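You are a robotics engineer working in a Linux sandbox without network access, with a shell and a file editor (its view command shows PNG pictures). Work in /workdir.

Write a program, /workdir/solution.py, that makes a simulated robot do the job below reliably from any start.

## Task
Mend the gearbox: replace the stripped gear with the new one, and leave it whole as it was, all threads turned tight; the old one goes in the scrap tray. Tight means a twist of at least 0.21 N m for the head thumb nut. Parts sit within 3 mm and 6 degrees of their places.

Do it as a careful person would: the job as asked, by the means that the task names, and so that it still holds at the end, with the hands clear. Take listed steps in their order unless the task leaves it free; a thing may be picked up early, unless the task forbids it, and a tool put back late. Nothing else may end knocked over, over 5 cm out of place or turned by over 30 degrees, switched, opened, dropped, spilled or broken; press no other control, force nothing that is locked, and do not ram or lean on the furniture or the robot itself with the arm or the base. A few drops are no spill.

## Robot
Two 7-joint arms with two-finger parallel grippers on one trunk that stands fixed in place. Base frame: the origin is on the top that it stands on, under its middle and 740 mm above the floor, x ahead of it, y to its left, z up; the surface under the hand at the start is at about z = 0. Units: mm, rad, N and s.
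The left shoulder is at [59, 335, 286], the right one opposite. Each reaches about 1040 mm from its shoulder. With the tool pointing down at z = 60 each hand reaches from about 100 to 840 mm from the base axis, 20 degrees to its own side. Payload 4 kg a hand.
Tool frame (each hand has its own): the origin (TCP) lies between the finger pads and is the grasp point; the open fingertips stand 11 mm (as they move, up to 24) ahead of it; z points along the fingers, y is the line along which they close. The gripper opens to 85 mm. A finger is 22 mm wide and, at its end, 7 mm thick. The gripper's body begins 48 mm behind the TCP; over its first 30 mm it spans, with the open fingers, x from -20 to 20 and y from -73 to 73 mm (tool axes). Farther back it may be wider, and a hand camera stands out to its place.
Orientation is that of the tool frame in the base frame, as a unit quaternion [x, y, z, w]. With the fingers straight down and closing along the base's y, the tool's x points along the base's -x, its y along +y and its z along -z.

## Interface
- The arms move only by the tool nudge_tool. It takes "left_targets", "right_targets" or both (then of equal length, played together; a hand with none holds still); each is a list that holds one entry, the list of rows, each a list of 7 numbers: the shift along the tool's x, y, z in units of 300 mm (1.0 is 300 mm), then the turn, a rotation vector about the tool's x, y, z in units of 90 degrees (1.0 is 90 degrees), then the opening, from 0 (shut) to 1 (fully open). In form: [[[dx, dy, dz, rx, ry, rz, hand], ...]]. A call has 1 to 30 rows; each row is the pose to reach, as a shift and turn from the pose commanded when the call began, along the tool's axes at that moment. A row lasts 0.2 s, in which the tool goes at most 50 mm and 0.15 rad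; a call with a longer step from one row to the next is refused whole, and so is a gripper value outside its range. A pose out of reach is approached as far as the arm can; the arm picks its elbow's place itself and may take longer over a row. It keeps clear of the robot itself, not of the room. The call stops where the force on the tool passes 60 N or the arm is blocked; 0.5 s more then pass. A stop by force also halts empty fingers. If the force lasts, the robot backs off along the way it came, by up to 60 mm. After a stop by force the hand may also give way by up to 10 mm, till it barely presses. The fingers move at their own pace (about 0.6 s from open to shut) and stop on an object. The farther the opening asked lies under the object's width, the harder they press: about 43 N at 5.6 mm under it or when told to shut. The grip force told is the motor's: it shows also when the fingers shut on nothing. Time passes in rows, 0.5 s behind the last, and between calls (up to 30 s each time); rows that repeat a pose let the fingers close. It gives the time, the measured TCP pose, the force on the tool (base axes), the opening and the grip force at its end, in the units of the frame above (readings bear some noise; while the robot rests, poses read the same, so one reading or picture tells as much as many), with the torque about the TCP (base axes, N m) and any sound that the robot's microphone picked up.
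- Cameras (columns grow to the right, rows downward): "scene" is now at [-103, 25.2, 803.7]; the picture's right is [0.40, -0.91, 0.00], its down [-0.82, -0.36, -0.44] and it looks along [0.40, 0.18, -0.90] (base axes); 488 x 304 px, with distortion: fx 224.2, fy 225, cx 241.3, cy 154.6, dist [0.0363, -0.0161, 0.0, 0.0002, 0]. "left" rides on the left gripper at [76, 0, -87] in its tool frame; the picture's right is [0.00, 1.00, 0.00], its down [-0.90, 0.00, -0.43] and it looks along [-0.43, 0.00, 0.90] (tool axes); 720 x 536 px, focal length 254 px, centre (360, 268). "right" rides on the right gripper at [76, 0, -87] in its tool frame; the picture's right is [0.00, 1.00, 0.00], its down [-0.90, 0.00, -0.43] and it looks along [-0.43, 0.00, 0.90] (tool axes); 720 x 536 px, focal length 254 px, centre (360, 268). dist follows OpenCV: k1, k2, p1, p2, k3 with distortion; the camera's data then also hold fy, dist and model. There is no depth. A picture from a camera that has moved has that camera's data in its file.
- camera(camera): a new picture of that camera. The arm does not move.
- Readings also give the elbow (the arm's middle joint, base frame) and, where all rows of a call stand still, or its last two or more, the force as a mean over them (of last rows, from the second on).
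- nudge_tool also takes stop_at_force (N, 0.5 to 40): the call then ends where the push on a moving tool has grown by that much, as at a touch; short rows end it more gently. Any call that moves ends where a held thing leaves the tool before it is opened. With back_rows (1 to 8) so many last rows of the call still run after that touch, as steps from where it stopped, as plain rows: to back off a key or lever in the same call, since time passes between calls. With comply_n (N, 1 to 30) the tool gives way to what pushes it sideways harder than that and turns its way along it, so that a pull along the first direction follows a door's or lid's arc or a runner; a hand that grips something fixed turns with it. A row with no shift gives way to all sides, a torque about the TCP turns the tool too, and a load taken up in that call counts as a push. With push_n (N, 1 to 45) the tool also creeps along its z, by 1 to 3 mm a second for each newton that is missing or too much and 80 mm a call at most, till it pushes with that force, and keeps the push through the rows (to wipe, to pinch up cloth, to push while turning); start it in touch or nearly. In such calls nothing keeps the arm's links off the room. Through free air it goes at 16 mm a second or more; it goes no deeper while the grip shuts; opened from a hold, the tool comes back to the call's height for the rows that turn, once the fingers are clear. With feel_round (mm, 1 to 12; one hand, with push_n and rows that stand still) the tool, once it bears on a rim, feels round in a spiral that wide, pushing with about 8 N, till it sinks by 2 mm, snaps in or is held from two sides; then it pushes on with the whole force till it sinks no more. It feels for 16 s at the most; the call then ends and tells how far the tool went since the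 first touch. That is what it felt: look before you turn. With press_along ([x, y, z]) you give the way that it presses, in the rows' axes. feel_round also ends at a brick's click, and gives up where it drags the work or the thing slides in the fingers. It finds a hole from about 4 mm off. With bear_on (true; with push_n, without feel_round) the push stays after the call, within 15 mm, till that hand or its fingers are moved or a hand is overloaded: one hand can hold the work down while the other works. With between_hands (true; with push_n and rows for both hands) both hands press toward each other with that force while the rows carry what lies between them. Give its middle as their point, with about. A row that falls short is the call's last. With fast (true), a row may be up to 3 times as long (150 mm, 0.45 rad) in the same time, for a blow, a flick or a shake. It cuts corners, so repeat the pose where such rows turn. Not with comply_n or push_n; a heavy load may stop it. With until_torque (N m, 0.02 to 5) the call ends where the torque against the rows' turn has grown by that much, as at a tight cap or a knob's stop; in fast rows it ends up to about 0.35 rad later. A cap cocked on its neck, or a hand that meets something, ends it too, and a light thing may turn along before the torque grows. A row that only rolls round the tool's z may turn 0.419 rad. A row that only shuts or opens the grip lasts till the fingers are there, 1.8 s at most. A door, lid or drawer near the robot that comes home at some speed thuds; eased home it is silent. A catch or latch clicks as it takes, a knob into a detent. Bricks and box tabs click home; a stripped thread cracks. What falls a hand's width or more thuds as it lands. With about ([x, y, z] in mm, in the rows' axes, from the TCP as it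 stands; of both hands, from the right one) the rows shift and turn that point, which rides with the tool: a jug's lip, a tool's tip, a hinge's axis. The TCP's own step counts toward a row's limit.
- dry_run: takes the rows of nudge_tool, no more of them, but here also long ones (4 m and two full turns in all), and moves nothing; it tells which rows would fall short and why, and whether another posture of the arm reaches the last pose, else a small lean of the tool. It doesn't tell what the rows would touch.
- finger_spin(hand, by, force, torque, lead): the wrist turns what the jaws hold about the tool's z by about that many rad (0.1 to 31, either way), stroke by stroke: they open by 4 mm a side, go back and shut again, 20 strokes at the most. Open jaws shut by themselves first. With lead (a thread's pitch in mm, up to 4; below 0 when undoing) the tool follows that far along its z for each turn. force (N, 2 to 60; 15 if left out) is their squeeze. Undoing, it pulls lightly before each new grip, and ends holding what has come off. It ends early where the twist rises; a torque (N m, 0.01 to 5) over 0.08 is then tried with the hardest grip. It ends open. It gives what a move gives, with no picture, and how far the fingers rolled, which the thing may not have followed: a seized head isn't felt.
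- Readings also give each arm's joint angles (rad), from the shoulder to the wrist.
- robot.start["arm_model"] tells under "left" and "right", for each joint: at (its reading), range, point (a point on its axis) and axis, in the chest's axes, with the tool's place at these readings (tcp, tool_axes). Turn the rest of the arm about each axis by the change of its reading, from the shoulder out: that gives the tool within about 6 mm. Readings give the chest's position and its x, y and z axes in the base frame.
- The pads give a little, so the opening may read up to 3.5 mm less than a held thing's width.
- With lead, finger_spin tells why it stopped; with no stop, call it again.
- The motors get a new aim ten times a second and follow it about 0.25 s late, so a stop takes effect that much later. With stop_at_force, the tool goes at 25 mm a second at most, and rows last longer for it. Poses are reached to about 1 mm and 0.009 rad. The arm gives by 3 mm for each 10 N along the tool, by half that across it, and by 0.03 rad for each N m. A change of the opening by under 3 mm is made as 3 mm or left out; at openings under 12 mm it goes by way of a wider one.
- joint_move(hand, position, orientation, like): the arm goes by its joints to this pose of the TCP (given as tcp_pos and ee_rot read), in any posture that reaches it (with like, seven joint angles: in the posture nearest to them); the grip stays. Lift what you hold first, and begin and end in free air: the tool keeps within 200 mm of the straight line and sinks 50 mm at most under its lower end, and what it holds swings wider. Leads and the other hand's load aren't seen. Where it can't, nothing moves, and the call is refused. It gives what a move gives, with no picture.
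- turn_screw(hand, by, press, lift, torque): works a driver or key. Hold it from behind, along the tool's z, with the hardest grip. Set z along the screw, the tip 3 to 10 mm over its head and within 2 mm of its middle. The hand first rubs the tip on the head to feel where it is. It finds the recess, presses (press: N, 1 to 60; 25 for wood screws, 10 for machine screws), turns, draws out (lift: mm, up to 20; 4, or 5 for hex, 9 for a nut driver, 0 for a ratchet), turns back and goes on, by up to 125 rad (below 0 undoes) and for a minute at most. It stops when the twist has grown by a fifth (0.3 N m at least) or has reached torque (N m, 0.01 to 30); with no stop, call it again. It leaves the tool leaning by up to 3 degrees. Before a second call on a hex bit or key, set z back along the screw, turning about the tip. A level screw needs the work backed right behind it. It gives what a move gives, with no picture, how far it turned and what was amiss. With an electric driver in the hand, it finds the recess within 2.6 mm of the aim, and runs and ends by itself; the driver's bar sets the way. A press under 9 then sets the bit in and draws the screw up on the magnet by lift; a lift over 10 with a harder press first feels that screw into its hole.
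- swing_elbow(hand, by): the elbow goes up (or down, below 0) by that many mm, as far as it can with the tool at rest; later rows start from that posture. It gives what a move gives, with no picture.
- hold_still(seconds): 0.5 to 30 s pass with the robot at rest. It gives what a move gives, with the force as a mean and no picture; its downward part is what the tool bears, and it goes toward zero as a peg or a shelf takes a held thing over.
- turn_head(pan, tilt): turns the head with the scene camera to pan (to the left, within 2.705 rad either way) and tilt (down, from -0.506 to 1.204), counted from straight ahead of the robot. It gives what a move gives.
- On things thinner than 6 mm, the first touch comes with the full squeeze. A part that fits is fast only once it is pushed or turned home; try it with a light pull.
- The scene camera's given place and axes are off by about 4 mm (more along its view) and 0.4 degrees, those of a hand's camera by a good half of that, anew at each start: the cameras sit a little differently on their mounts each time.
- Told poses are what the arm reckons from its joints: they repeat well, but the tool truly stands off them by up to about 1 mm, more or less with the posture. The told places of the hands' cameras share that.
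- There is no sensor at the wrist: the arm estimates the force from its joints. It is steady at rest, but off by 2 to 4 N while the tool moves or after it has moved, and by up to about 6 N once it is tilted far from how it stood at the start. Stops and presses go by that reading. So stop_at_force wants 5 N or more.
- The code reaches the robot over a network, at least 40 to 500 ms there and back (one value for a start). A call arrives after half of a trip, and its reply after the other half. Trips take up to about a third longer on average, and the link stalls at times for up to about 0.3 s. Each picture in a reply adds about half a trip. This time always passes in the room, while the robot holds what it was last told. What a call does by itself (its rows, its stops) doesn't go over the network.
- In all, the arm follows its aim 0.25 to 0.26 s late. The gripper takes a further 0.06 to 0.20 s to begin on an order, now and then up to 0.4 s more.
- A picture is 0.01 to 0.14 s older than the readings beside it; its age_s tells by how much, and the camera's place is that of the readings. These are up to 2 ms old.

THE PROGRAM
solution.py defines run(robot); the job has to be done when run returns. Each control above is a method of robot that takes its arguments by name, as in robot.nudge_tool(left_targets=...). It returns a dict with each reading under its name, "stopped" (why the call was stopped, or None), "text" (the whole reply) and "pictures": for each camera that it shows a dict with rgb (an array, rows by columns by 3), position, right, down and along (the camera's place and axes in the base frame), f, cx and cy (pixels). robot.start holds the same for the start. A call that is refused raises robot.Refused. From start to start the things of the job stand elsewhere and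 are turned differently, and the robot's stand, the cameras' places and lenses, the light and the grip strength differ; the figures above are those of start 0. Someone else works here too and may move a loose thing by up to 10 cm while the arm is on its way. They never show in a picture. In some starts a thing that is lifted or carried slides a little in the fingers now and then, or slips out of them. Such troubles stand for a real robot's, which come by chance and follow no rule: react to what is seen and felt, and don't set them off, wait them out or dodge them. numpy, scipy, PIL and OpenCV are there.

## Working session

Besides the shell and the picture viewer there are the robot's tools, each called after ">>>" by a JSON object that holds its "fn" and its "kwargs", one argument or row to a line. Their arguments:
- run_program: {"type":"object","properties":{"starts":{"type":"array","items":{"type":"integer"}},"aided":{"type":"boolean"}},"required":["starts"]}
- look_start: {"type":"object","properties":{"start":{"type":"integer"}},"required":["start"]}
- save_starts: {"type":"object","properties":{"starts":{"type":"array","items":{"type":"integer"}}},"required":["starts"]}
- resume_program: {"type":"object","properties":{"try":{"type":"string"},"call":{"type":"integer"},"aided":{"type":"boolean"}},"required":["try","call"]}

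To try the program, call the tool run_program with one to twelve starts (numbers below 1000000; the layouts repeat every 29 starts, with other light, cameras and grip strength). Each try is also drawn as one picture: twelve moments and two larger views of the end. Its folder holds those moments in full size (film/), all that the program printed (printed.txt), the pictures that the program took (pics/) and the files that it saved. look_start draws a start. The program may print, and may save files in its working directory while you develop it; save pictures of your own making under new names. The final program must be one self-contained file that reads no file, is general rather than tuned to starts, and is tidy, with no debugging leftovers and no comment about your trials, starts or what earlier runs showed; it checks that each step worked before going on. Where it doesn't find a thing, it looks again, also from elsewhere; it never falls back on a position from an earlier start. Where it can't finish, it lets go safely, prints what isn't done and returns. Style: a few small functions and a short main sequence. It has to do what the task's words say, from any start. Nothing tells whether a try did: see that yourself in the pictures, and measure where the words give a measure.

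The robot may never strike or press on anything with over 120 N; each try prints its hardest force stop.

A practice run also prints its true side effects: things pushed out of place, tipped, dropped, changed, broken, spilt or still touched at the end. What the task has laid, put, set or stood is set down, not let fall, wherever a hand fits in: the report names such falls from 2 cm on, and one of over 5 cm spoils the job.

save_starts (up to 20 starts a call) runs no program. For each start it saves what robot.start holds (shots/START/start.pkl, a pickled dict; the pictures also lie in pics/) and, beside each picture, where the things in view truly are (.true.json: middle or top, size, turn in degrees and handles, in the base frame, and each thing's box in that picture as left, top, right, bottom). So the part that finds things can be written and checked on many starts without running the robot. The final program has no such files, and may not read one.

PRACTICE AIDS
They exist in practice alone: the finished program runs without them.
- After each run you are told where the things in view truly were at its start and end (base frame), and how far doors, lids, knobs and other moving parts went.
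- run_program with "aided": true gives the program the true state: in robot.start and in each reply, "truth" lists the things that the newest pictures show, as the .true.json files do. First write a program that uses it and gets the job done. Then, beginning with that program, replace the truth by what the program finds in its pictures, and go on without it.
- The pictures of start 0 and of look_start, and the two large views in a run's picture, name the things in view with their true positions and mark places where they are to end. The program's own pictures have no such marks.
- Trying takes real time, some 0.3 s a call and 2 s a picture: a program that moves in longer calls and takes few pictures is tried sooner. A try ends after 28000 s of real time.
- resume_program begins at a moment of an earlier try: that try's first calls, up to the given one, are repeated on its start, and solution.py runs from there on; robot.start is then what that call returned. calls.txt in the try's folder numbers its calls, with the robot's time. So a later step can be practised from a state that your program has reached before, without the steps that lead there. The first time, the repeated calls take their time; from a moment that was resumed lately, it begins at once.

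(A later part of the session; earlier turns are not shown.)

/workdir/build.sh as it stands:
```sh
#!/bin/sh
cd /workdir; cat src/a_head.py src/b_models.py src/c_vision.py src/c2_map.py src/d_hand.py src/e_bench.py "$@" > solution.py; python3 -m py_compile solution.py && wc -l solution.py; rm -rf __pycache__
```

>>> {"fn": "run_program", "kwargs": {
  "starts": [154,155,156,157,158,159,160,161,162,163],
  "aided": true
}}

```text
start 154: the program ran to its end; ended at 988 s after 317 calls; force stops 0; side effects: none; picture: runs/047_start154/film.png
truly, at the start (base frame, mm): new gear middle [237.0, 63.0, 12.0], turned 94.0 degrees; bearing block middle [265.0, -140.0, 62.0], turned -90.0 degrees; swash plate middle [260.0, -140.0, 91.0], turned -90.0 degrees; rotor head middle [265.0, -140.0, 115.0], turned -90.0 degrees; head thumb nut middle [265.0, -140.0, 136.0], turned -90.0 degrees; stripped gear middle [265.0, -140.0, 44.0], turned -90.0 degrees; scrap tray top [288.0, 229.0, 4.0], turned 29.0 degrees; blue tool box lid middle [573.0, -495.0, 270.0], turned to -0.0 degrees (shut 0.0, open 100.0); tail rotor middle [570.0, 75.0, 541.0], turned to -0.0 degrees (shut 0.0, open 360.0); leaflet middle [517.0, 24.0, 133.0], turned -87.0 degrees; blue tool box middle [581.0, -498.0, 115.0], turned 65.0 degrees; scrap tray middle [288.0, 229.0, 13.0], turned 29.0 degrees; folded orange t-shirt middle [270.0, -523.0, 31.0], turned -89.0 degrees
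truly, at the end (base frame, mm): new gear middle [265.0, -140.0, 44.0], turned 172.0 degrees; bearing block middle [265.0, -140.0, 62.0], turned -90.0 degrees; swash plate middle [260.0, -140.0, 91.0], turned -90.0 degrees; rotor head middle [265.0, -140.0, 115.0], turned 90.0 degrees; head thumb nut middle [265.0, -140.0, 136.0], turned -13.0 degrees; stripped gear middle [286.0, 233.0, 16.0], turned -150.0 degrees; scrap tray top [288.0, 229.0, 4.0], turned 29.0 degrees; blue tool box lid middle [573.0, -495.0, 270.0], turned to -0.0 degrees (shut 0.0, open 100.0); scrap tray middle [288.0, 229.0, 13.0], turned 29.0 degrees; tail rotor middle [570.0, 75.0, 541.0], turned to -0.0 degrees (shut 0.0, open 360.0); leaflet middle [517.0, 24.0, 133.0], turned -87.0 degrees; folded orange t-shirt middle [270.0, -523.0, 31.0], turned -89.0 degrees; blue tool box middle [581.0, -498.0, 115.0], turned 65.0 degrees; folded orange t-shirt middle [279.0, -518.0, 10.0], turned -91.0 degrees
truly, parts that move: blue tool box lid turns from 0 (shut) to 100 (open) degrees: -0 at the start, -0 to -0 on the way, -0 at the end; tail rotor turns from 0 (shut) to 360 (open) degrees: -0 at the start, -0 to -0 on the way, -0 at the end
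308 DROP rotor head from [ -8.5 -74.9 136.9] -> (array([ -26.6, -180.7,   15. ]), 0)
313 Setback: the rotor head slipped out of the fingers
514 DROP new gear from [-14.2 122.3  62.5] -> (array([-23.6, 131.3,  12. ]), 0)
519 Setback: the new gear slipped out of the fingers
560 DROP new gear from [-24.3 130.8  41.2] -> (array([-24.6, 131.3,  12. ]), 0)
565 Setback: the new gear slipped out of the fingers
988 The gearbox is mended.

start 155: the program ran to its end; ended at 1077 s after 391 calls; force stops 0; side effects: none; picture: runs/047_start155/film.png
truly, at the start (base frame, mm): new gear middle [245.0, 86.0, 12.0], turned 96.0 degrees; bearing block middle [315.0, -90.0, 62.0], turned -90.0 degrees; swash plate middle [310.0, -90.0, 91.0], turned -90.0 degrees; rotor head middle [315.0, -90.0, 115.0], turned -90.0 degrees; head thumb nut middle [315.0, -90.0, 136.0], turned -90.0 degrees; stripped gear middle [315.0, -90.0, 44.0], turned -90.0 degrees; scrap tray top [299.0, 307.0, 4.0], turned 41.0 degrees; scrap tray middle [299.0, 307.0, 13.0], turned 41.0 degrees; leaflet middle [530.0, -13.0, 133.0], turned -84.0 degrees; blue tool box lid middle [623.0, -445.0, 270.0], turned to -0.0 degrees (shut 0.0, open 100.0)
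truly, at the end (base frame, mm): new gear middle [315.0, -90.0, 44.0], turned -174.0 degrees; bearing block middle [315.0, -89.0, 62.0], turned -90.0 degrees; swash plate middle [310.0, -90.0, 91.0], turned -90.0 degrees; rotor head middle [316.0, -90.0, 115.0], turned -91.0 degrees; head thumb nut middle [315.0, -90.0, 136.0], turned 75.0 degrees; stripped gear middle [299.0, 304.0, 16.0], turned -135.0 degrees; scrap tray top [299.0, 307.0, 4.0], turned 41.0 degrees; blue tool box lid middle [623.0, -445.0, 270.0], turned to -0.0 degrees (shut 0.0, open 100.0); scrap tray middle [299.0, 307.0, 13.0], turned 41.0 degrees; folded orange t-shirt middle [320.0, -473.0, 31.0], turned -89.0 degrees; leaflet middle [530.0, -13.0, 133.0], turned -84.0 degrees; folded orange t-shirt middle [328.0, -468.0, 10.0], turned -91.0 degrees; blue tool box middle [631.0, -448.0, 115.0], turned 65.0 degrees
truly, parts that move: blue tool box lid turns from 0 (shut) to 100 (open) degrees: -0 at the start, -0 to -0 on the way, -0 at the end
356 DROP shaft collar from [-114.3   -1.9   69.8] -> (array([-100.9,  -14.3,    7. ]), 0)
360 Setback: the shaft collar slipped out of the fingers
402 DROP shaft collar from [-129.3  -56.8   40. ] -> (array([-79.9, -48.3,  10. ]), 90)
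406 Setback: the shaft collar slipped out of the fingers
470 DROP shaft collar from [-224.   -64.    51.6] -> (array([-208.9,  -61.3,   10. ]), 90)
474 Setback: the shaft collar slipped out of the fingers
1077 The gearbox is mended.

start 156: the program ran to its end; ended at 1032 s after 330 calls; force stops 0; side effects: none; picture: runs/047_start156/film.png
truly, at the start (base frame, mm): new gear middle [216.0, 14.0, 12.0], turned 74.0 degrees; bearing block middle [315.0, -140.0, 62.0], turned -90.0 degrees; swash plate middle [310.0, -140.0, 91.0], turned -90.0 degrees; rotor head middle [315.0, -140.0, 115.0], turned -90.0 degrees; head thumb nut middle [315.0, -140.0, 136.0], turned -90.0 degrees; stripped gear middle [315.0, -140.0, 44.0], turned -90.0 degrees; scrap tray top [326.0, 263.0, 4.0], turned -81.0 degrees; blue tool box lid middle [623.0, -495.0, 270.0], turned to -0.0 degrees (shut 0.0, open 100.0); tail rotor middle [620.0, 75.0, 541.0], turned to -0.0 degrees (shut 0.0, open 360.0); leaflet middle [568.0, -105.0, 133.0], turned -94.0 degrees; blue tool box middle [631.0, -498.0, 115.0], turned 65.0 degrees; scrap tray middle [326.0, 263.0, 13.0], turned -81.0 degrees; folded orange t-shirt middle [320.0, -523.0, 31.0], turned -89.0 degrees; folded orange t-shirt middle [329.0, -518.0, 10.0], turned -91.0 degrees
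truly, at the end (base frame, mm): new gear middle [315.0, -140.0, 44.0], turned -66.0 degrees; bearing block middle [315.0, -140.0, 62.0], turned -90.0 degrees; swash plate middle [310.0, -139.0, 91.0], turned -90.0 degrees; rotor head middle [315.0, -140.0, 115.0], turned -89.0 degrees; head thumb nut middle [315.0, -140.0, 136.0], turned 54.0 degrees; stripped gear middle [326.0, 265.0, 16.0], turned -150.0 degrees; scrap tray top [326.0, 263.0, 4.0], turned -81.0 degrees; scrap tray middle [326.0, 263.0, 13.0], turned -81.0 degrees; blue tool box lid middle [623.0, -495.0, 270.0], turned to -0.0 degrees (shut 0.0, open 100.0); folded orange t-shirt middle [320.0, -523.0, 31.0], turned -89.0 degrees; tail rotor middle [620.0, 75.0, 541.0], turned to -0.0 degrees (shut 0.0, open 360.0); folded orange t-shirt middle [329.0, -518.0, 10.0], turned -91.0 degrees; blue tool box middle [631.0, -498.0, 115.0], turned 65.0 degrees
truly, parts that move: blue tool box lid turns from 0 (shut) to 100 (open) degrees: -0 at the start, -0 to -0 on the way, -0 at the end; tail rotor turns from 0 (shut) to 360 (open) degrees: -0 at the start, -0 to -0 on the way, -0 at the end
298 DROP rotor head from [   2.9 -143.8   63.4] -> (array([   2.6, -123.2,   15. ]), 0)
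303 Setback: the rotor head slipped out of the fingers
457 DROP bearing block from [ 18.2 151.7  59.7] -> (array([ 16.6, 140.8,   6. ]), 0)
462 Setback: the bearing block slipped out of the fingers
579 DROP new gear from [-39.   55.  152.2] -> (array([-64.4,  82.8,  26. ]), 22)
584 Setback: the new gear slipped out of the fingers
1032 The gearbox is mended.

start 157: the program ran to its end; ended at 1053 s after 359 calls; force stops 0; side effects: none; picture: runs/047_start157/film.png
truly, at the start (base frame, mm): new gear middle [212.0, 51.0, 12.0], turned -77.0 degrees; bearing block middle [265.0, -140.0, 62.0], turned -90.0 degrees; swash plate middle [260.0, -140.0, 91.0], turned -90.0 degrees; rotor head middle [265.0, -140.0, 115.0], turned -90.0 degrees; head thumb nut middle [265.0, -140.0, 136.0], turned -90.0 degrees; stripped gear middle [265.0, -140.0, 44.0], turned -90.0 degrees; scrap tray top [245.0, 278.0, 4.0], turned -66.0 degrees; tail rotor middle [570.0, 74.0, 541.0], turned to -0.0 degrees (shut 0.0, open 360.0); leaflet middle [543.0, -92.0, 133.0], turned -87.0 degrees; blue tool box lid middle [573.0, -495.0, 270.0], turned to -0.0 degrees (shut 0.0, open 100.0); scrap tray middle [245.0, 278.0, 13.0], turned -66.0 degrees
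truly, at the end (base frame, mm): new gear middle [266.0, -140.0, 44.0], turned 14.0 degrees; bearing block middle [265.0, -140.0, 62.0], turned -90.0 degrees; swash plate middle [267.0, -136.0, 91.0], turned 150.0 degrees; rotor head middle [265.0, -140.0, 115.0], turned -90.0 degrees; head thumb nut middle [265.0, -140.0, 136.0], turned 30.0 degrees; stripped gear middle [245.0, 282.0, 16.0], turned -135.0 degrees; scrap tray top [245.0, 278.0, 4.0], turned -66.0 degrees; blue tool box lid middle [573.0, -495.0, 270.0], turned to -0.0 degrees (shut 0.0, open 100.0); scrap tray middle [245.0, 278.0, 13.0], turned -66.0 degrees; tail rotor middle [570.0, 74.0, 541.0], turned to -0.0 degrees (shut 0.0, open 360.0); folded orange t-shirt middle [270.0, -523.0, 31.0], turned -89.0 degrees; blue tool box middle [581.0, -498.0, 115.0], turned 65.0 degrees; folded orange t-shirt middle [278.0, -518.0, 10.0], turned -91.0 degrees
truly, parts that move: tail rotor turns from 0 (shut) to 360 (open) degrees: -0 at the start, -0 to -0 on the way, -0 at the end; blue tool box lid turns from 0 (shut) to 100 (open) degrees: -0 at the start, -0 to -0 on the way, -0 at the end
327 DROP swash plate from [-75.5 -35.2 100. ] -> (array([-112. ,  -26.4,    9. ]), 180)
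331 Setback: the swash plate slipped out of the fingers
449 DROP shaft collar from [-75.3 -35.3 104.8] -> (array([-62. , -27.4,  15. ]), 0)
453 Setback: the shaft collar slipped out of the fingers
503 DROP shaft collar from [-87.5 -49.1  40.9] -> (array([-129. ,  -53.4,    7. ]), 0)
507 Setback: the shaft collar slipped out of the fingers
1053 The gearbox is mended.

start 158: the program ran to its end; ended at 632 s after 155 calls; force stops 0; side effects: none; picture: runs/047_start158/film.png
truly, at the start (base frame, mm): new gear middle [256.0, 74.0, 12.0], turned 149.0 degrees; bearing block middle [265.0, -140.0, 62.0], turned -90.0 degrees; swash plate middle [260.0, -140.0, 91.0], turned -90.0 degrees; rotor head middle [265.0, -140.0, 115.0], turned -90.0 degrees; head thumb nut middle [265.0, -140.0, 136.0], turned -90.0 degrees; stripped gear middle [265.0, -140.0, 44.0], turned -90.0 degrees; scrap tray top [227.0, 286.0, 4.0], turned -85.0 degrees; tail rotor middle [570.0, 74.0, 541.0], turned to -0.0 degrees (shut 0.0, open 360.0); blue tool box lid middle [573.0, -495.0, 270.0], turned to -0.0 degrees (shut 0.0, open 100.0); leaflet middle [553.0, -14.0, 133.0], turned -93.0 degrees; blue tool box middle [581.0, -498.0, 115.0], turned 65.0 degrees; scrap tray middle [227.0, 286.0, 13.0], turned -85.0 degrees
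truly, at the end (base frame, mm): new gear middle [256.0, 74.0, 12.0], turned 149.0 degrees; bearing block middle [265.0, -140.0, 62.0], turned -90.0 degrees; swash plate middle [260.0, -140.0, 91.0], turned -90.0 degrees; rotor head middle [124.0, -352.0, 15.0], turned 101.0 degrees; head thumb nut middle [153.0, -205.0, 7.0], turned -1.0 degrees; stripped gear middle [265.0, -140.0, 44.0], turned -90.0 degrees; scrap tray top [227.0, 286.0, 4.0], turned -85.0 degrees; blue tool box lid middle [573.0, -495.0, 270.0], turned to -0.0 degrees (shut 0.0, open 100.0); scrap tray middle [227.0, 286.0, 13.0], turned -85.0 degrees; tail rotor middle [570.0, 74.0, 541.0], turned to -0.0 degrees (shut 0.0, open 360.0); folded orange t-shirt middle [270.0, -523.0, 31.0], turned -89.0 degrees; blue tool box middle [581.0, -498.0, 115.0], turned 65.0 degrees; leaflet middle [553.0, -14.0, 133.0], turned -93.0 degrees; folded orange t-shirt middle [278.0, -518.0, 10.0], turned -91.0 degrees
truly, parts that move: tail rotor turns from 0 (shut) to 360 (open) degrees: -0 at the start, -0 to -0 on the way, -0 at the end; blue tool box lid turns from 0 (shut) to 100 (open) degrees: -0 at the start, -0 to -0 on the way, -0 at the end
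304 DROP rotor head from [-16.6 -90.  136.9] -> (array([-140.9, -212. ,   15. ]), 180)
309 Setback: the rotor head slipped out of the fingers
342 Setback: the fingers cannot get at the rotor head
396 Setback: the fingers cannot get at the rotor head
467 Setback: the fingers cannot get at the rotor head
542 Setback: the fingers cannot get at the rotor head
609 Setback: the fingers cannot get at the rotor head
632 Not done: lay aside rotor head

start 159: the program ran to its end; ended at 1074 s after 333 calls; force stops 0; side effects: none; picture: runs/047_start159/film.png
truly, at the start (base frame, mm): new gear middle [161.0, -18.0, 12.0], turned 36.0 degrees; bearing block middle [315.0, -90.0, 62.0], turned -90.0 degrees; swash plate middle [310.0, -90.0, 91.0], turned -90.0 degrees; rotor head middle [315.0, -90.0, 115.0], turned -90.0 degrees; head thumb nut middle [315.0, -90.0, 136.0], turned -90.0 degrees; stripped gear middle [315.0, -90.0, 44.0], turned -90.0 degrees; scrap tray top [205.0, 278.0, 4.0], turned -85.0 degrees; blue tool box lid middle [623.0, -445.0, 270.0], turned to -0.0 degrees (shut 0.0, open 100.0); leaflet middle [548.0, -27.0, 133.0], turned -99.0 degrees; blue tool box middle [631.0, -448.0, 115.0], turned 65.0 degrees; folded orange t-shirt middle [320.0, -473.0, 31.0], turned -89.0 degrees; folded orange t-shirt middle [328.0, -468.0, 10.0], turned -91.0 degrees; scrap tray middle [205.0, 278.0, 13.0], turned -85.0 degrees
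truly, at the end (base frame, mm): new gear middle [315.0, -90.0, 44.0], turned 111.0 degrees; bearing block middle [315.0, -90.0, 62.0], turned -90.0 degrees; swash plate middle [310.0, -90.0, 91.0], turned -90.0 degrees; rotor head middle [315.0, -90.0, 115.0], turned -89.0 degrees; head thumb nut middle [315.0, -90.0, 136.0], turned 79.0 degrees; stripped gear middle [201.0, 278.0, 16.0], turned -176.0 degrees; scrap tray top [205.0, 278.0, 4.0], turned -85.0 degrees; blue tool box lid middle [623.0, -445.0, 270.0], turned to -0.0 degrees (shut 0.0, open 100.0); scrap tray middle [205.0, 278.0, 13.0], turned -85.0 degrees; folded orange t-shirt middle [320.0, -473.0, 31.0], turned -89.0 degrees; leaflet middle [548.0, -27.0, 133.0], turned -99.0 degrees; folded orange t-shirt middle [328.0, -468.0, 10.0], turned -91.0 degrees; blue tool box middle [631.0, -448.0, 115.0], turned 65.0 degrees
truly, parts that move: blue tool box lid turns from 0 (shut) to 100 (open) degrees: -0 at the start, -0 to -0 on the way, -0 at the end
443 DROP stripped gear from [-102.2  354.    40.5] -> (array([-90.2, 341.2,  27. ]), 18)
448 Setback: the stripped gear slipped out of the fingers
497 DROP stripped gear from [-90.2 337.   52.4] -> (array([-89.2, 342.2,  27. ]), 18)
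503 Setback: the stripped gear slipped out of the fingers
655 DROP bearing block from [ -1.2 160.4  41.5] -> (array([ -2.2, 161.2,   6. ]), 0)
661 Setback: the bearing block slipped out of the fingers
1074 The gearbox is mended.

start 160: the program ran to its end; ended at 1209 s after 437 calls; force stops 0; side effects: none; picture: runs/047_start160/film.png
truly, at the start (base frame, mm): new gear middle [141.0, 47.0, 12.0], turned 8.0 degrees; bearing block middle [265.0, -140.0, 62.0], turned -90.0 degrees; swash plate middle [260.0, -140.0, 91.0], turned -90.0 degrees; rotor head middle [265.0, -140.0, 115.0], turned -90.0 degrees; head thumb nut middle [265.0, -140.0, 136.0], turned -90.0 degrees; stripped gear middle [265.0, -140.0, 44.0], turned -90.0 degrees; scrap tray top [341.0, 256.0, 4.0], turned -108.0 degrees; blue tool box lid middle [573.0, -495.0, 270.0], turned to -0.0 degrees (shut 0.0, open 100.0); leaflet middle [480.0, -64.0, 133.0], turned -99.0 degrees; blue tool box middle [581.0, -498.0, 115.0], turned 65.0 degrees; scrap tray middle [341.0, 256.0, 13.0], turned -108.0 degrees
truly, at the end (base frame, mm): new gear middle [265.0, -141.0, 44.0], turned -158.0 degrees; bearing block middle [265.0, -141.0, 62.0], turned -90.0 degrees; swash plate middle [260.0, -141.0, 91.0], turned -89.0 degrees; rotor head middle [265.0, -140.0, 115.0], turned -90.0 degrees; head thumb nut middle [265.0, -140.0, 136.0], turned 19.0 degrees; stripped gear middle [337.0, 254.0, 16.0], turned -122.0 degrees; scrap tray top [341.0, 256.0, 4.0], turned -108.0 degrees; blue tool box lid middle [573.0, -495.0, 270.0], turned to -0.0 degrees (shut 0.0, open 100.0); scrap tray middle [341.0, 256.0, 13.0], turned -108.0 degrees; tail rotor middle [570.0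, 74.0, 541.0], turned to -0.0 degrees (shut 0.0, open 360.0); leaflet middle [481.0, -54.0, 133.0], turned -99.0 degrees; folded orange t-shirt middle [270.0, -523.0, 31.0], turned -89.0 degrees; blue tool box middle [581.0, -498.0, 115.0], turned 65.0 degrees; folded orange t-shirt middle [278.0, -518.0, 10.0], turned -91.0 degrees
truly, parts that move: blue tool box lid turns from 0 (shut) to 100 (open) degrees: -0 at the start, -0 to -0 on the way, -0 at the end; tail rotor turns from 0 (shut) to 360 (open) degrees: -0 at the start, -0 to -0 on the way, -0 at the end
343 DROP shaft collar from [-63.8  -1.1 120.7] -> (array([-59.2,   0.5,  15. ]), 0)
347 Setback: the shaft collar slipped out of the fingers
670 DROP new gear from [-48.6  59.1  77.5] -> (array([-73.2,  86.5,  18. ]), 9)
675 Setback: the new gear slipped out of the fingers
768 DROP bearing block from [ -2.2  23.6 150.7] -> (array([  9.8, 178.5,   6. ]), 0)
773 Setback: the bearing block slipped out of the fingers
828 Setback: the bearing block slipped out of the fingers
1209 The gearbox is mended.

start 161: the program ran to its end; ended at 1500 s after 658 calls; force stops 0; side effects: none; picture: runs/047_start161/film.png
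truly, at the start (base frame, mm): new gear middle [116.0, 214.0, 12.0], turned -145.0 degrees; bearing block middle [265.0, -140.0, 62.0], turned -90.0 degrees; swash plate middle [260.0, -140.0, 91.0], turned -90.0 degrees; rotor head middle [265.0, -140.0, 115.0], turned -90.0 degrees; head thumb nut middle [265.0, -140.0, 136.0], turned -90.0 degrees; stripped gear middle [265.0, -140.0, 44.0], turned -90.0 degrees; scrap tray top [167.0, 49.0, 4.0], turned -165.0 degrees; blue tool box lid middle [573.0, -495.0, 270.0], turned to -0.0 degrees (shut 0.0, open 100.0); tail rotor middle [570.0, 75.0, 541.0], turned to -0.0 degrees (shut 0.0, open 360.0); blue tool box middle [581.0, -498.0, 115.0], turned 65.0 degrees; leaflet middle [519.0, -25.0, 133.0], turned -97.0 degrees; folded orange t-shirt middle [270.0, -523.0, 31.0], turned -89.0 degrees; folded orange t-shirt middle [279.0, -518.0, 10.0], turned -91.0 degrees; scrap tray middle [167.0, 49.0, 13.0], turned -165.0 degrees
truly, at the end (base frame, mm): 
truly, parts that move: blue tool box lid turns from 0 (shut) to 100 (open) degrees: -0 at the start, -0 to -0 on the way, -0 at the end; tail rotor turns from 0 (shut) to 360 (open) degrees: -0 at the start, -0 to -0 on the way, -0 at the end
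264 DROP thumb nut from [-19.5 -39.  138. ] -> (array([-149.5,  -47.2,    7. ]), 180)
269 Setback: the thumb nut slipped out of the fingers
422 DROP bearing block from [ 21.3  31.9 150.8] -> None
427 Setback: the bearing block slipped out of the fingers
566 Setback: the bearing block slipped out of the fingers
746 Setback: the nut slides over its thread, so it is upside down
921 Setback: the fingers cannot get at the thumb nut
955 Setback: the fingers cannot get at the thumb nut
1128 Setback: the thumb nut slipped out of the fingers
1248 Setback: the nut slides over its thread, so it is upside down
1489 Setback: the nut slides over its thread, so it is upside down
1500 Not done: screw on thumb nut

start 162: the program ran to its end; ended at 1004 s after 319 calls; force stops 0; side effects: none; picture: runs/047_start162/film.png
truly, at the start (base frame, mm): new gear middle [165.0, 130.0, 12.0], turned -138.0 degrees; bearing block middle [315.0, -90.0, 62.0], turned -90.0 degrees; swash plate middle [310.0, -90.0, 91.0], turned -90.0 degrees; rotor head middle [315.0, -90.0, 115.0], turned -90.0 degrees; head thumb nut middle [315.0, -90.0, 136.0], turned -90.0 degrees; stripped gear middle [315.0, -90.0, 44.0], turned -90.0 degrees; scrap tray top [240.0, 301.0, 4.0], turned -77.0 degrees; tail rotor middle [620.0, 124.0, 541.0], turned to -0.0 degrees (shut 0.0, open 360.0); leaflet middle [538.0, 15.0, 133.0], turned -82.0 degrees; scrap tray middle [240.0, 301.0, 13.0], turned -77.0 degrees
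truly, at the end (base frame, mm): new gear middle [315.0, -90.0, 44.0], turned -29.0 degrees; bearing block middle [315.0, -90.0, 62.0], turned 90.0 degrees; swash plate middle [318.0, -95.0, 91.0], turned 30.0 degrees; rotor head middle [315.0, -90.0, 115.0], turned -90.0 degrees; head thumb nut middle [315.0, -90.0, 136.0], turned 77.0 degrees; stripped gear middle [239.0, 302.0, 16.0], turned -135.0 degrees; scrap tray top [240.0, 301.0, 4.0], turned -77.0 degrees; blue tool box lid middle [623.0, -445.0, 270.0], turned to -0.0 degrees (shut 0.0, open 100.0); scrap tray middle [240.0, 301.0, 13.0], turned -77.0 degrees; leaflet middle [538.0, 15.0, 133.0], turned -82.0 degrees; folded orange t-shirt middle [320.0, -473.0, 31.0], turned -89.0 degrees; tail rotor middle [620.0, 124.0, 541.0], turned to -0.0 degrees (shut 0.0, open 360.0); folded orange t-shirt middle [328.0, -468.0, 10.0], turned -91.0 degrees; blue tool box middle [631.0, -448.0, 115.0], turned 65.0 degrees
truly, parts that move: tail rotor turns from 0 (shut) to 360 (open) degrees: -0 at the start, -0 to -0 on the way, -0 at the end; blue tool box lid turns from 0 (shut) to 100 (open) degrees: -0 at the start, -0 to -0 on the way, -0 at the end
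301 DROP rotor head from [   6.8 -120.2   75.8] -> (array([  -9.4, -116.8,   15. ]), 0)
305 Setback: the rotor head slipped out of the fingers
455 DROP bearing block from [  0.4 107.4  79. ] -> (array([  1.6, 100.2,  11. ]), 11)
460 Setback: the bearing block slipped out of the fingers
661 DROP swash plate from [ -7.5 -15.9 150. ] -> (array([-155.4, -142.8,    9. ]), 0)
665 Setback: the swash plate slipped out of the fingers
1004 The gearbox is mended.

start 163: the program ran to its end; ended at 1224 s after 403 calls; force stops 0; side effects: rotor gear on the floor; picture: runs/047_start163/film.png
truly, at the start (base frame, mm): new gear middle [214.0, 59.0, 12.0], turned 177.0 degrees; bearing block middle [265.0, -140.0, 62.0], turned -90.0 degrees; swash plate middle [260.0, -140.0, 91.0], turned -90.0 degrees; rotor head middle [265.0, -140.0, 115.0], turned -90.0 degrees; head thumb nut middle [265.0, -140.0, 136.0], turned -90.0 degrees; stripped gear middle [265.0, -140.0, 44.0], turned -90.0 degrees; scrap tray top [301.0, 248.0, 4.0], turned 117.0 degrees; tail rotor middle [570.0, 75.0, 541.0], turned to -0.0 degrees (shut 0.0, open 360.0); leaflet middle [522.0, -36.0, 133.0], turned -87.0 degrees; scrap tray middle [301.0, 248.0, 13.0], turned 117.0 degrees; blue tool box lid middle [573.0, -495.0, 270.0], turned to -0.0 degrees (shut 0.0, open 100.0)
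truly, at the end (base frame, mm): new gear middle [-145.0, -402.0, -728.0], turned 81.0 degrees; bearing block middle [313.0, 36.0, 6.0], turned -120.0 degrees; shaft collar middle [136.0, -138.0, 7.0], turned -120.0 degrees; swash plate middle [116.0, -201.0, 9.0], turned -120.0 degrees; rotor head middle [266.0, -299.0, 15.0], turned -60.0 degrees; head thumb nut middle [202.0, -268.0, 7.0], turned 87.0 degrees; stripped gear middle [301.0, 248.0, 16.0], turned -150.0 degrees; scrap tray top [301.0, 248.0, 4.0], turned 117.0 degrees; blue tool box lid middle [573.0, -495.0, 270.0], turned to -0.0 degrees (shut 0.0, open 100.0); scrap tray middle [301.0, 248.0, 13.0], turned 117.0 degrees; tail rotor middle [576.0, 27.0, 541.0], turned to -0.0 degrees (shut 0.0, open 360.0); folded orange t-shirt middle [270.0, -523.0, 31.0], turned -89.0 degrees; leaflet middle [522.0, -36.0, 133.0], turned -87.0 degrees; blue tool box middle [581.0, -498.0, 115.0], turned 65.0 degrees; folded orange t-shirt middle [279.0, -518.0, 10.0], turned -91.0 degrees
truly, parts that move: tail rotor turns from 0 (shut) to 360 (open) degrees: -0 at the start, -0 to -0 on the way, -0 at the end; blue tool box lid turns from 0 (shut) to 100 (open) degrees: -0 at the start, -0 to -0 on the way, -0 at the end
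440 DROP new gear from [ -9.3  12.6 152.4] -> (array([-410.8, -262.2, -728. ]), 0)
444 Setback: the new gear slipped out of the fingers
597 Setback: the new gear is not to be seen
750 Setback: the new gear is not to be seen
897 Setback: the new gear is not to be seen
1052 Setback: the new gear is not to be seen
1204 Setback: the new gear is not to be seen
1224 Not done: fit new gear
```

```bash
cd /workdir && ./build.sh
```

```text
1261 solution.py
```

```bash
cd /workdir && cat dev/when.py; cat dev/show.sh; python3 dev/when.py '047*' leaflet | head; python3 dev/when.py '047*' 'tail rotor' | head
```

```text
import sys; sys.path.insert(0,'/workdir/dev')
from logs import *
last={}
for e in entries(sys.argv[1]):
    for t in e['truth']:
        if any(n in t['name'] for n in sys.argv[2:]):
            k=(e['run'],t['name']); c=np.array(t.get('centre',t.get('middle',[0,0,0]))); p=last.get(k); last[k]=(e['t'],c,t.get('yaw',0))
            if p and (np.abs(p[1]-c).max()>1.5 or abs(p[2]-t.get('yaw',0))>1.5): print(k,round(p[0]),round(e['t']),p[1],p[2],c,t.get('yaw'))
#!/bin/sh
awk -v a=$2 -v b=$3 '$1>=a && $1<=b' /workdir/runs/$1/verbose.txt | grep -v "settle\|TAKE" | sed 's/ F \[.*\] q \[[^]]*\]//; s/  */ /g' | cut -c1-${4:-140}
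('047_start160', 'leaflet') 444 452 [480. -64. 133.] -99.0 [481. -54. 133.] -99.0
('047_start161', 'leaflet') 820 843 [519. -25. 133.] -97.0 [525. -22. 133.] -96.0
('047_start161', 'leaflet') 850 869 [525. -21. 133.] -96.0 [527. -22. 133.] -95.0
('047_start161', 'leaflet') 976 991 [527. -21. 133.] -95.0 [535. -16. 133.] -93.0
('047_start161', 'leaflet') 1067 1083 [535. -16. 133.] -93.0 [550. -13. 133.] -89.0
('047_start163', 'tail rotor') 526 565 [570.  75. 541.] 0 [574.  44. 541.] None
('047_start163', 'tail rotor') 664 718 [574.  44. 541.] 0 [575.  41. 541.] None
('047_start163', 'tail rotor') 815 865 [575.  41. 541.] 0 [576.  27. 541.] None
```

View /workdir/runs/047_start161/film.png

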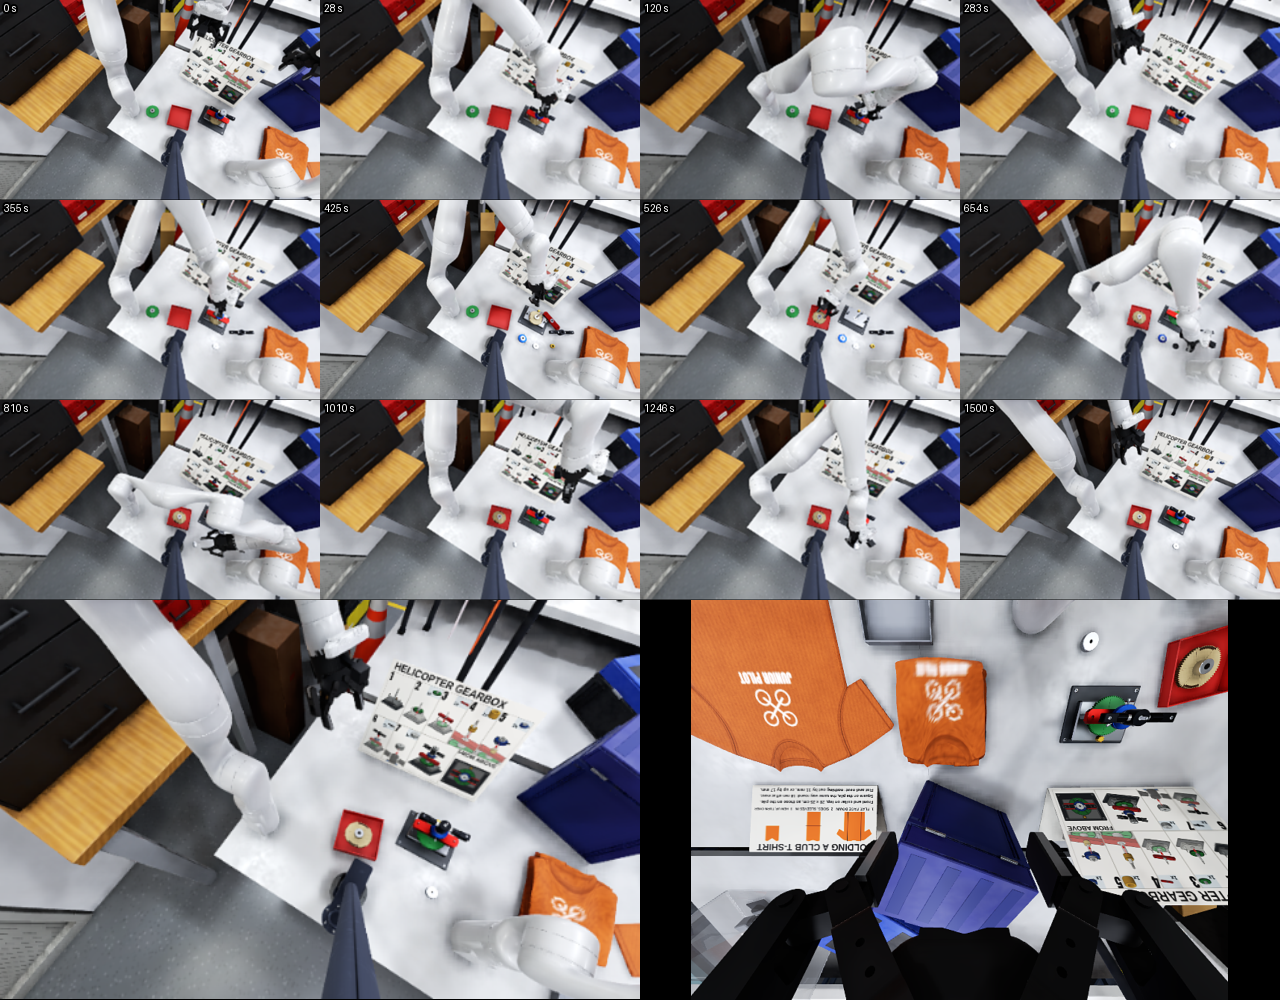

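```bash
cd /workdir && sh dev/show.sh 047_start161 640 1000 170 | head -120
```

```text
 640.8 . l [ 264.3 -133.6 85.6] h90 p30 w30.0 ['stopped in row 2 (left hand): the force on the tool changed by as much as was asked; the commanded pose now li']
 640.8 lower -> 0.6
 641.8 . l [ 264.9 -132.7 85.4] h90 p30 w42.2 
 643.4 . l [ 264.5 -132.8 101.1] h90 p30 w42.2 
 643.4 track #41 1.00 [ 265.1 -139.7 56.4] y-90.0 t0
 643.4 see bearing block True [ 265.5 -139.8 56. ] y-90.0 t0 no truth
 643.4 FIT shaft collar
 643.4 grip 0 lean 30
 644.9 . l [ 264.4 -132.8 101.1] h90 p30 w34.3 
 649.1 . l [ 169.9 -275.9 66. ] h90 p30 w34.3 
 649.1 track #42 0.99 [ 170. -283.4 0. ] y-150.1 t0
 649.1 track #42 0.99 [ 170. -283.4 0. ] y-150.1 t0
 649.1 see shaft collar True [ 170. -283.4 0. ] y-150.1 t0 no truth
 650.2 . l [ 170.5 -277.1 66.1] h90 p30 w34.3 
 652.9 . l [ 170.5 -276.8 27.2] h90 p30 w34.3 
 654.1 . l [ 170.4 -276.9 27.6] h90 p30 w21.1 
 654.1 SLIDE_ON shaft collar
 658.6 . l [ 264.7 -132.7 177.5] h90 p30 w21.1 
 658.6 track #43 0.89 [ 265.2 -139.2 149. ] y-149.6 t0
 658.6 held [ 0.1 1.3 -1.1 -0. 0. -0. ] no truth
 659.6 . l [ 266.1 -133.3 177.1] h90 p30 w21.1 
 659.6 LOWER
 664.9 . l [ 265.3 -133.9 95.4] h90 p30 w20.5 ['stopped in row 22 (left hand): the force on the tool changed by as much as was asked; the commanded pose now l']
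 664.9 lower -> -1.3
 665.9 . l [ 265.9 -133.5 95.2] h90 p30 w32.3 
 668.2 . l [ 265.7 -133.4 175.7] h90 p30 w32.3 
 668.2 track #44 0.97 [ 266.6 -140.2 65.3] y-150.1 t0
 668.2 see shaft collar True [ 265.5 -139.8 68. ] y-150.1 t0 no truth
 668.2 FIT swash plate
 668.2 grip 0 lean 30
 669.6 . l [ 265.7 -133.4 175.6] h90 p30 w40.3 
 673.7 . l [ 128.5 -119.8 65.1] h30 p30 w40.3 
 673.7 track #45 0.97 [ 122.4 -123.2 0. ] y-150.0 t0
 673.7 track #45 0.97 [ 122.4 -123.2 0. ] y-150.0 t0
 673.7 see swash plate True [ 122.4 -123.2 0. ] y-150.0 t0 no truth
 675.3 . l [ 128.7 -119.9 65.2] h30 p30 w40.3 
 677.5 . l [ 128.2 -119.9 36.2] h30 p30 w40.3 
 678.7 . l [ 128.3 -119.9 36.5] h30 p30 w28.1 
 678.7 SLIDE_ON swash plate
 682.5 . l [ 265.7 -132.7 186.7] h90 p30 w28.1 
 682.5 track #46 0.88 [ 266.3 -139.8 150.3] y-90.3 t0
 682.5 held [-0. 0.4 -0.2 0. 0. -0.5] no truth
 683.8 . l [ 264.5 -133.3 186.5] h91 p30 w28.1 
 683.8 LOWER
 688.4 . l [ 264.7 -133.2 118.5] h91 p30 w28.1 ['stopped in row 19 (left hand): the force on the tool changed by as much as was asked; the commanded pose now l']
 688.4 lower -> -0.3
 689.6 . l [ 264.7 -133.1 118.4] h91 p30 w39.6 
 691.2 . l [ 264.7 -132.8 132.5] h91 p30 w39.6 
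 691.2 track #47 0.99 [ 265.4 -140.4 82.6] y-89.3 t0
 691.2 see swash plate True [ 265.5 -139.8 82. ] y-89.3 t0 no truth
 691.2 FIT rotor head
 691.2 grip 0 lean 30
 693.0 . l [ 264.6 -132.8 132.4] h91 p30 w42.9 
 696.6 . l [ 264.4 -293. 64.2] h99 p30 w42.9 
 696.6 track #48 0.86 [ 265.6 -299.5 0. ] y-60.4 t0
 696.6 track #48 0.86 [ 265.6 -299.5 0. ] y-60.4 t0
 696.6 see rotor head True [ 265.6 -299.5 0. ] y-60.4 t0 no truth
 698.4 . l [ 264.5 -293. 64.3] h99 p30 w42.9 
 701.4 . l [ 265.2 -293.8 33.5] h99 p30 w42.9 
 703.3 . l [ 264.7 -294. 33.5] h100 p30 w28.1 
 703.3 SLIDE_ON rotor head
 707.3 . l [ 267.4 -134.8 183.9] h71 p30 w28.1 
 707.3 track #49 0.90 [ 266.4 -140.4 149.8] y-89.3 t0
 707.3 held [ 0.6 0.9 -0.9 0. -0. 0.2] no truth
 708.5 . l [ 267.2 -134.1 183.5] h70 p30 w28.1 
 708.5 LOWER
 712.2 . l [ 266.6 -134.4 133.4] h70 p30 w28.1 ['stopped in row 14 (left hand): the force on the tool changed by as much as was asked; the commanded pose now l']
 712.2 lower -> -1.1
 713.4 . l [ 266.6 -134.4 133.3] h70 p30 w39.9 
 715.2 . l [ 266.2 -134.3 161.5] h70 p30 w40.3 
 715.2 track #50 0.88 [ 265. -139.6 98.8] y-89.4 t0
 715.2 see rotor head True [ 265.5 -139.8 100. ] y-89.4 t0 no truth
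 715.2 SCREW_ON thumb nut
 715.2 FIT thumb nut
 715.2 grip 0 lean 30
 717.0 . l [ 266.1 -134.3 161.4] h70 p30 w43.2 
 721.0 . l [ 123.7 -196.7 64.5] h75 p30 w43.2 
 721.0 track #51 0.92 [ 121.7 -203.9 0. ] y-120.3 t0
 721.0 track #51 0.92 [ 121.7 -203.9 0. ] y-120.3 t0
 721.0 see thumb nut True [ 121.7 -203.9 0. ] y-120.3 t0 no truth
 722.2 . l [ 123.7 -196.7 64.4] h75 p30 w43.2 
 724.8 . l [ 123.5 -197.4 28.5] h75 p30 w43.2 
 726.3 . l [ 123.5 -197.3 28.4] h75 p30 w31.7 
 726.3 SLIDE_ON thumb nut
 730.5 . l [ 264.6 -132.4 178.7] h90 p30 w31.7 
 730.5 track #52 0.96 [ 265.1 -139.4 150.3] y-104.5 t0
 730.5 held [-0.2 0.9 -0.4 0. -0. 0. ] true [265.0, -139.0, 157.0] -97.0 tilt 180 ERR [ 0.1 -0.4 -0.2] -0.0
 731.6 . l [ 265.1 -133.4 178.6] h90 p30 w31.7 
 731.6 LOWER
 733.2 . l [ 265.3 -133.4 158.5] h90 p30 w31.7 
 733.2 lower -> -6.3
 733.2 LAY_ASIDE thumb nut
 735.2 . l [ 265.3 -133.1 179. ] h90 p30 w31.7 
 739.8 . l [ 124.1 -198.4 69. ] h60 p30 w31.7 
 739.8 LOWER
 743.0 . l [ 124.1 -198.5 28.5] h60 p30 w31.7 ['stopped in row 12 (left hand): the force on the tool changed by as much as was asked; the commanded pose now l']
 743.0 lower -> -0.3
 744.0 . l [ 124.1 -198.5 28.4] h60 p30 w43.6 
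 744.8 . l [ 130.1 -189.2 45.9] h60 p30 w43.6 
 746.5 . l [ 129.5 -189.6 64.2] h60 p30 w43.6 
 746.5 track #53 0.90 [ 121.1 -204.4 0. ] y-134.9 t0
 746.5 track #53 0.90 [ 121.1 -204.4 0. ] y-134.9 t0
 746.5 see thumb nut True [ 121.1 -204.4 0. ] y-134.9 t0 true [121.0, -204.0, 7.0] -128.0 tilt 180 ERR [ 0.1 -0.4 -0.5] -0.0
 746.5 Setback: the nut slides over its thread, so it is upside down
 746.5 LET_GO
 747.8 . l [ 129.5 -189.6 64.1] h60 p30 w55.4 
 747.8 WITHDRAW
 751.1 . l [ 129.9 -189.3 298.6] h60 p30 w55.4 
 755.1 . l [290.5 200.8 328.4] h70 p28 w55.4 
 756.4 . l [290.7 201.1 328.5] h70 p28 w85.1 
 762.1 . l [290.3 199.9 329.2] h70 p28 w85.1 
 762.1 SCREW_ON thumb nut
 762.1 FIT thumb nut
 762.1 SEARCH thumb nut
 768.1 . l [ 176.8 -165.7 236.6] h87 p30 w85.1 
 769.7 . l [ 120.3 -204.4 222.5] h90 p30 w85.1 
 769.7 track #54 0.95 [ 121.2 -204.5 0. ] y-134.9 t0
 769.7 track #54 0.86 [ 299.8 -207.4 24.1] y-177.5 t90
 769.7 track #54 0.95 [ 121.2 -204.5 13. ] y-134.9 t180
 769.7 track #54 0.00 [ 265.5 -139.8 136. ] y-134.9 t0
```

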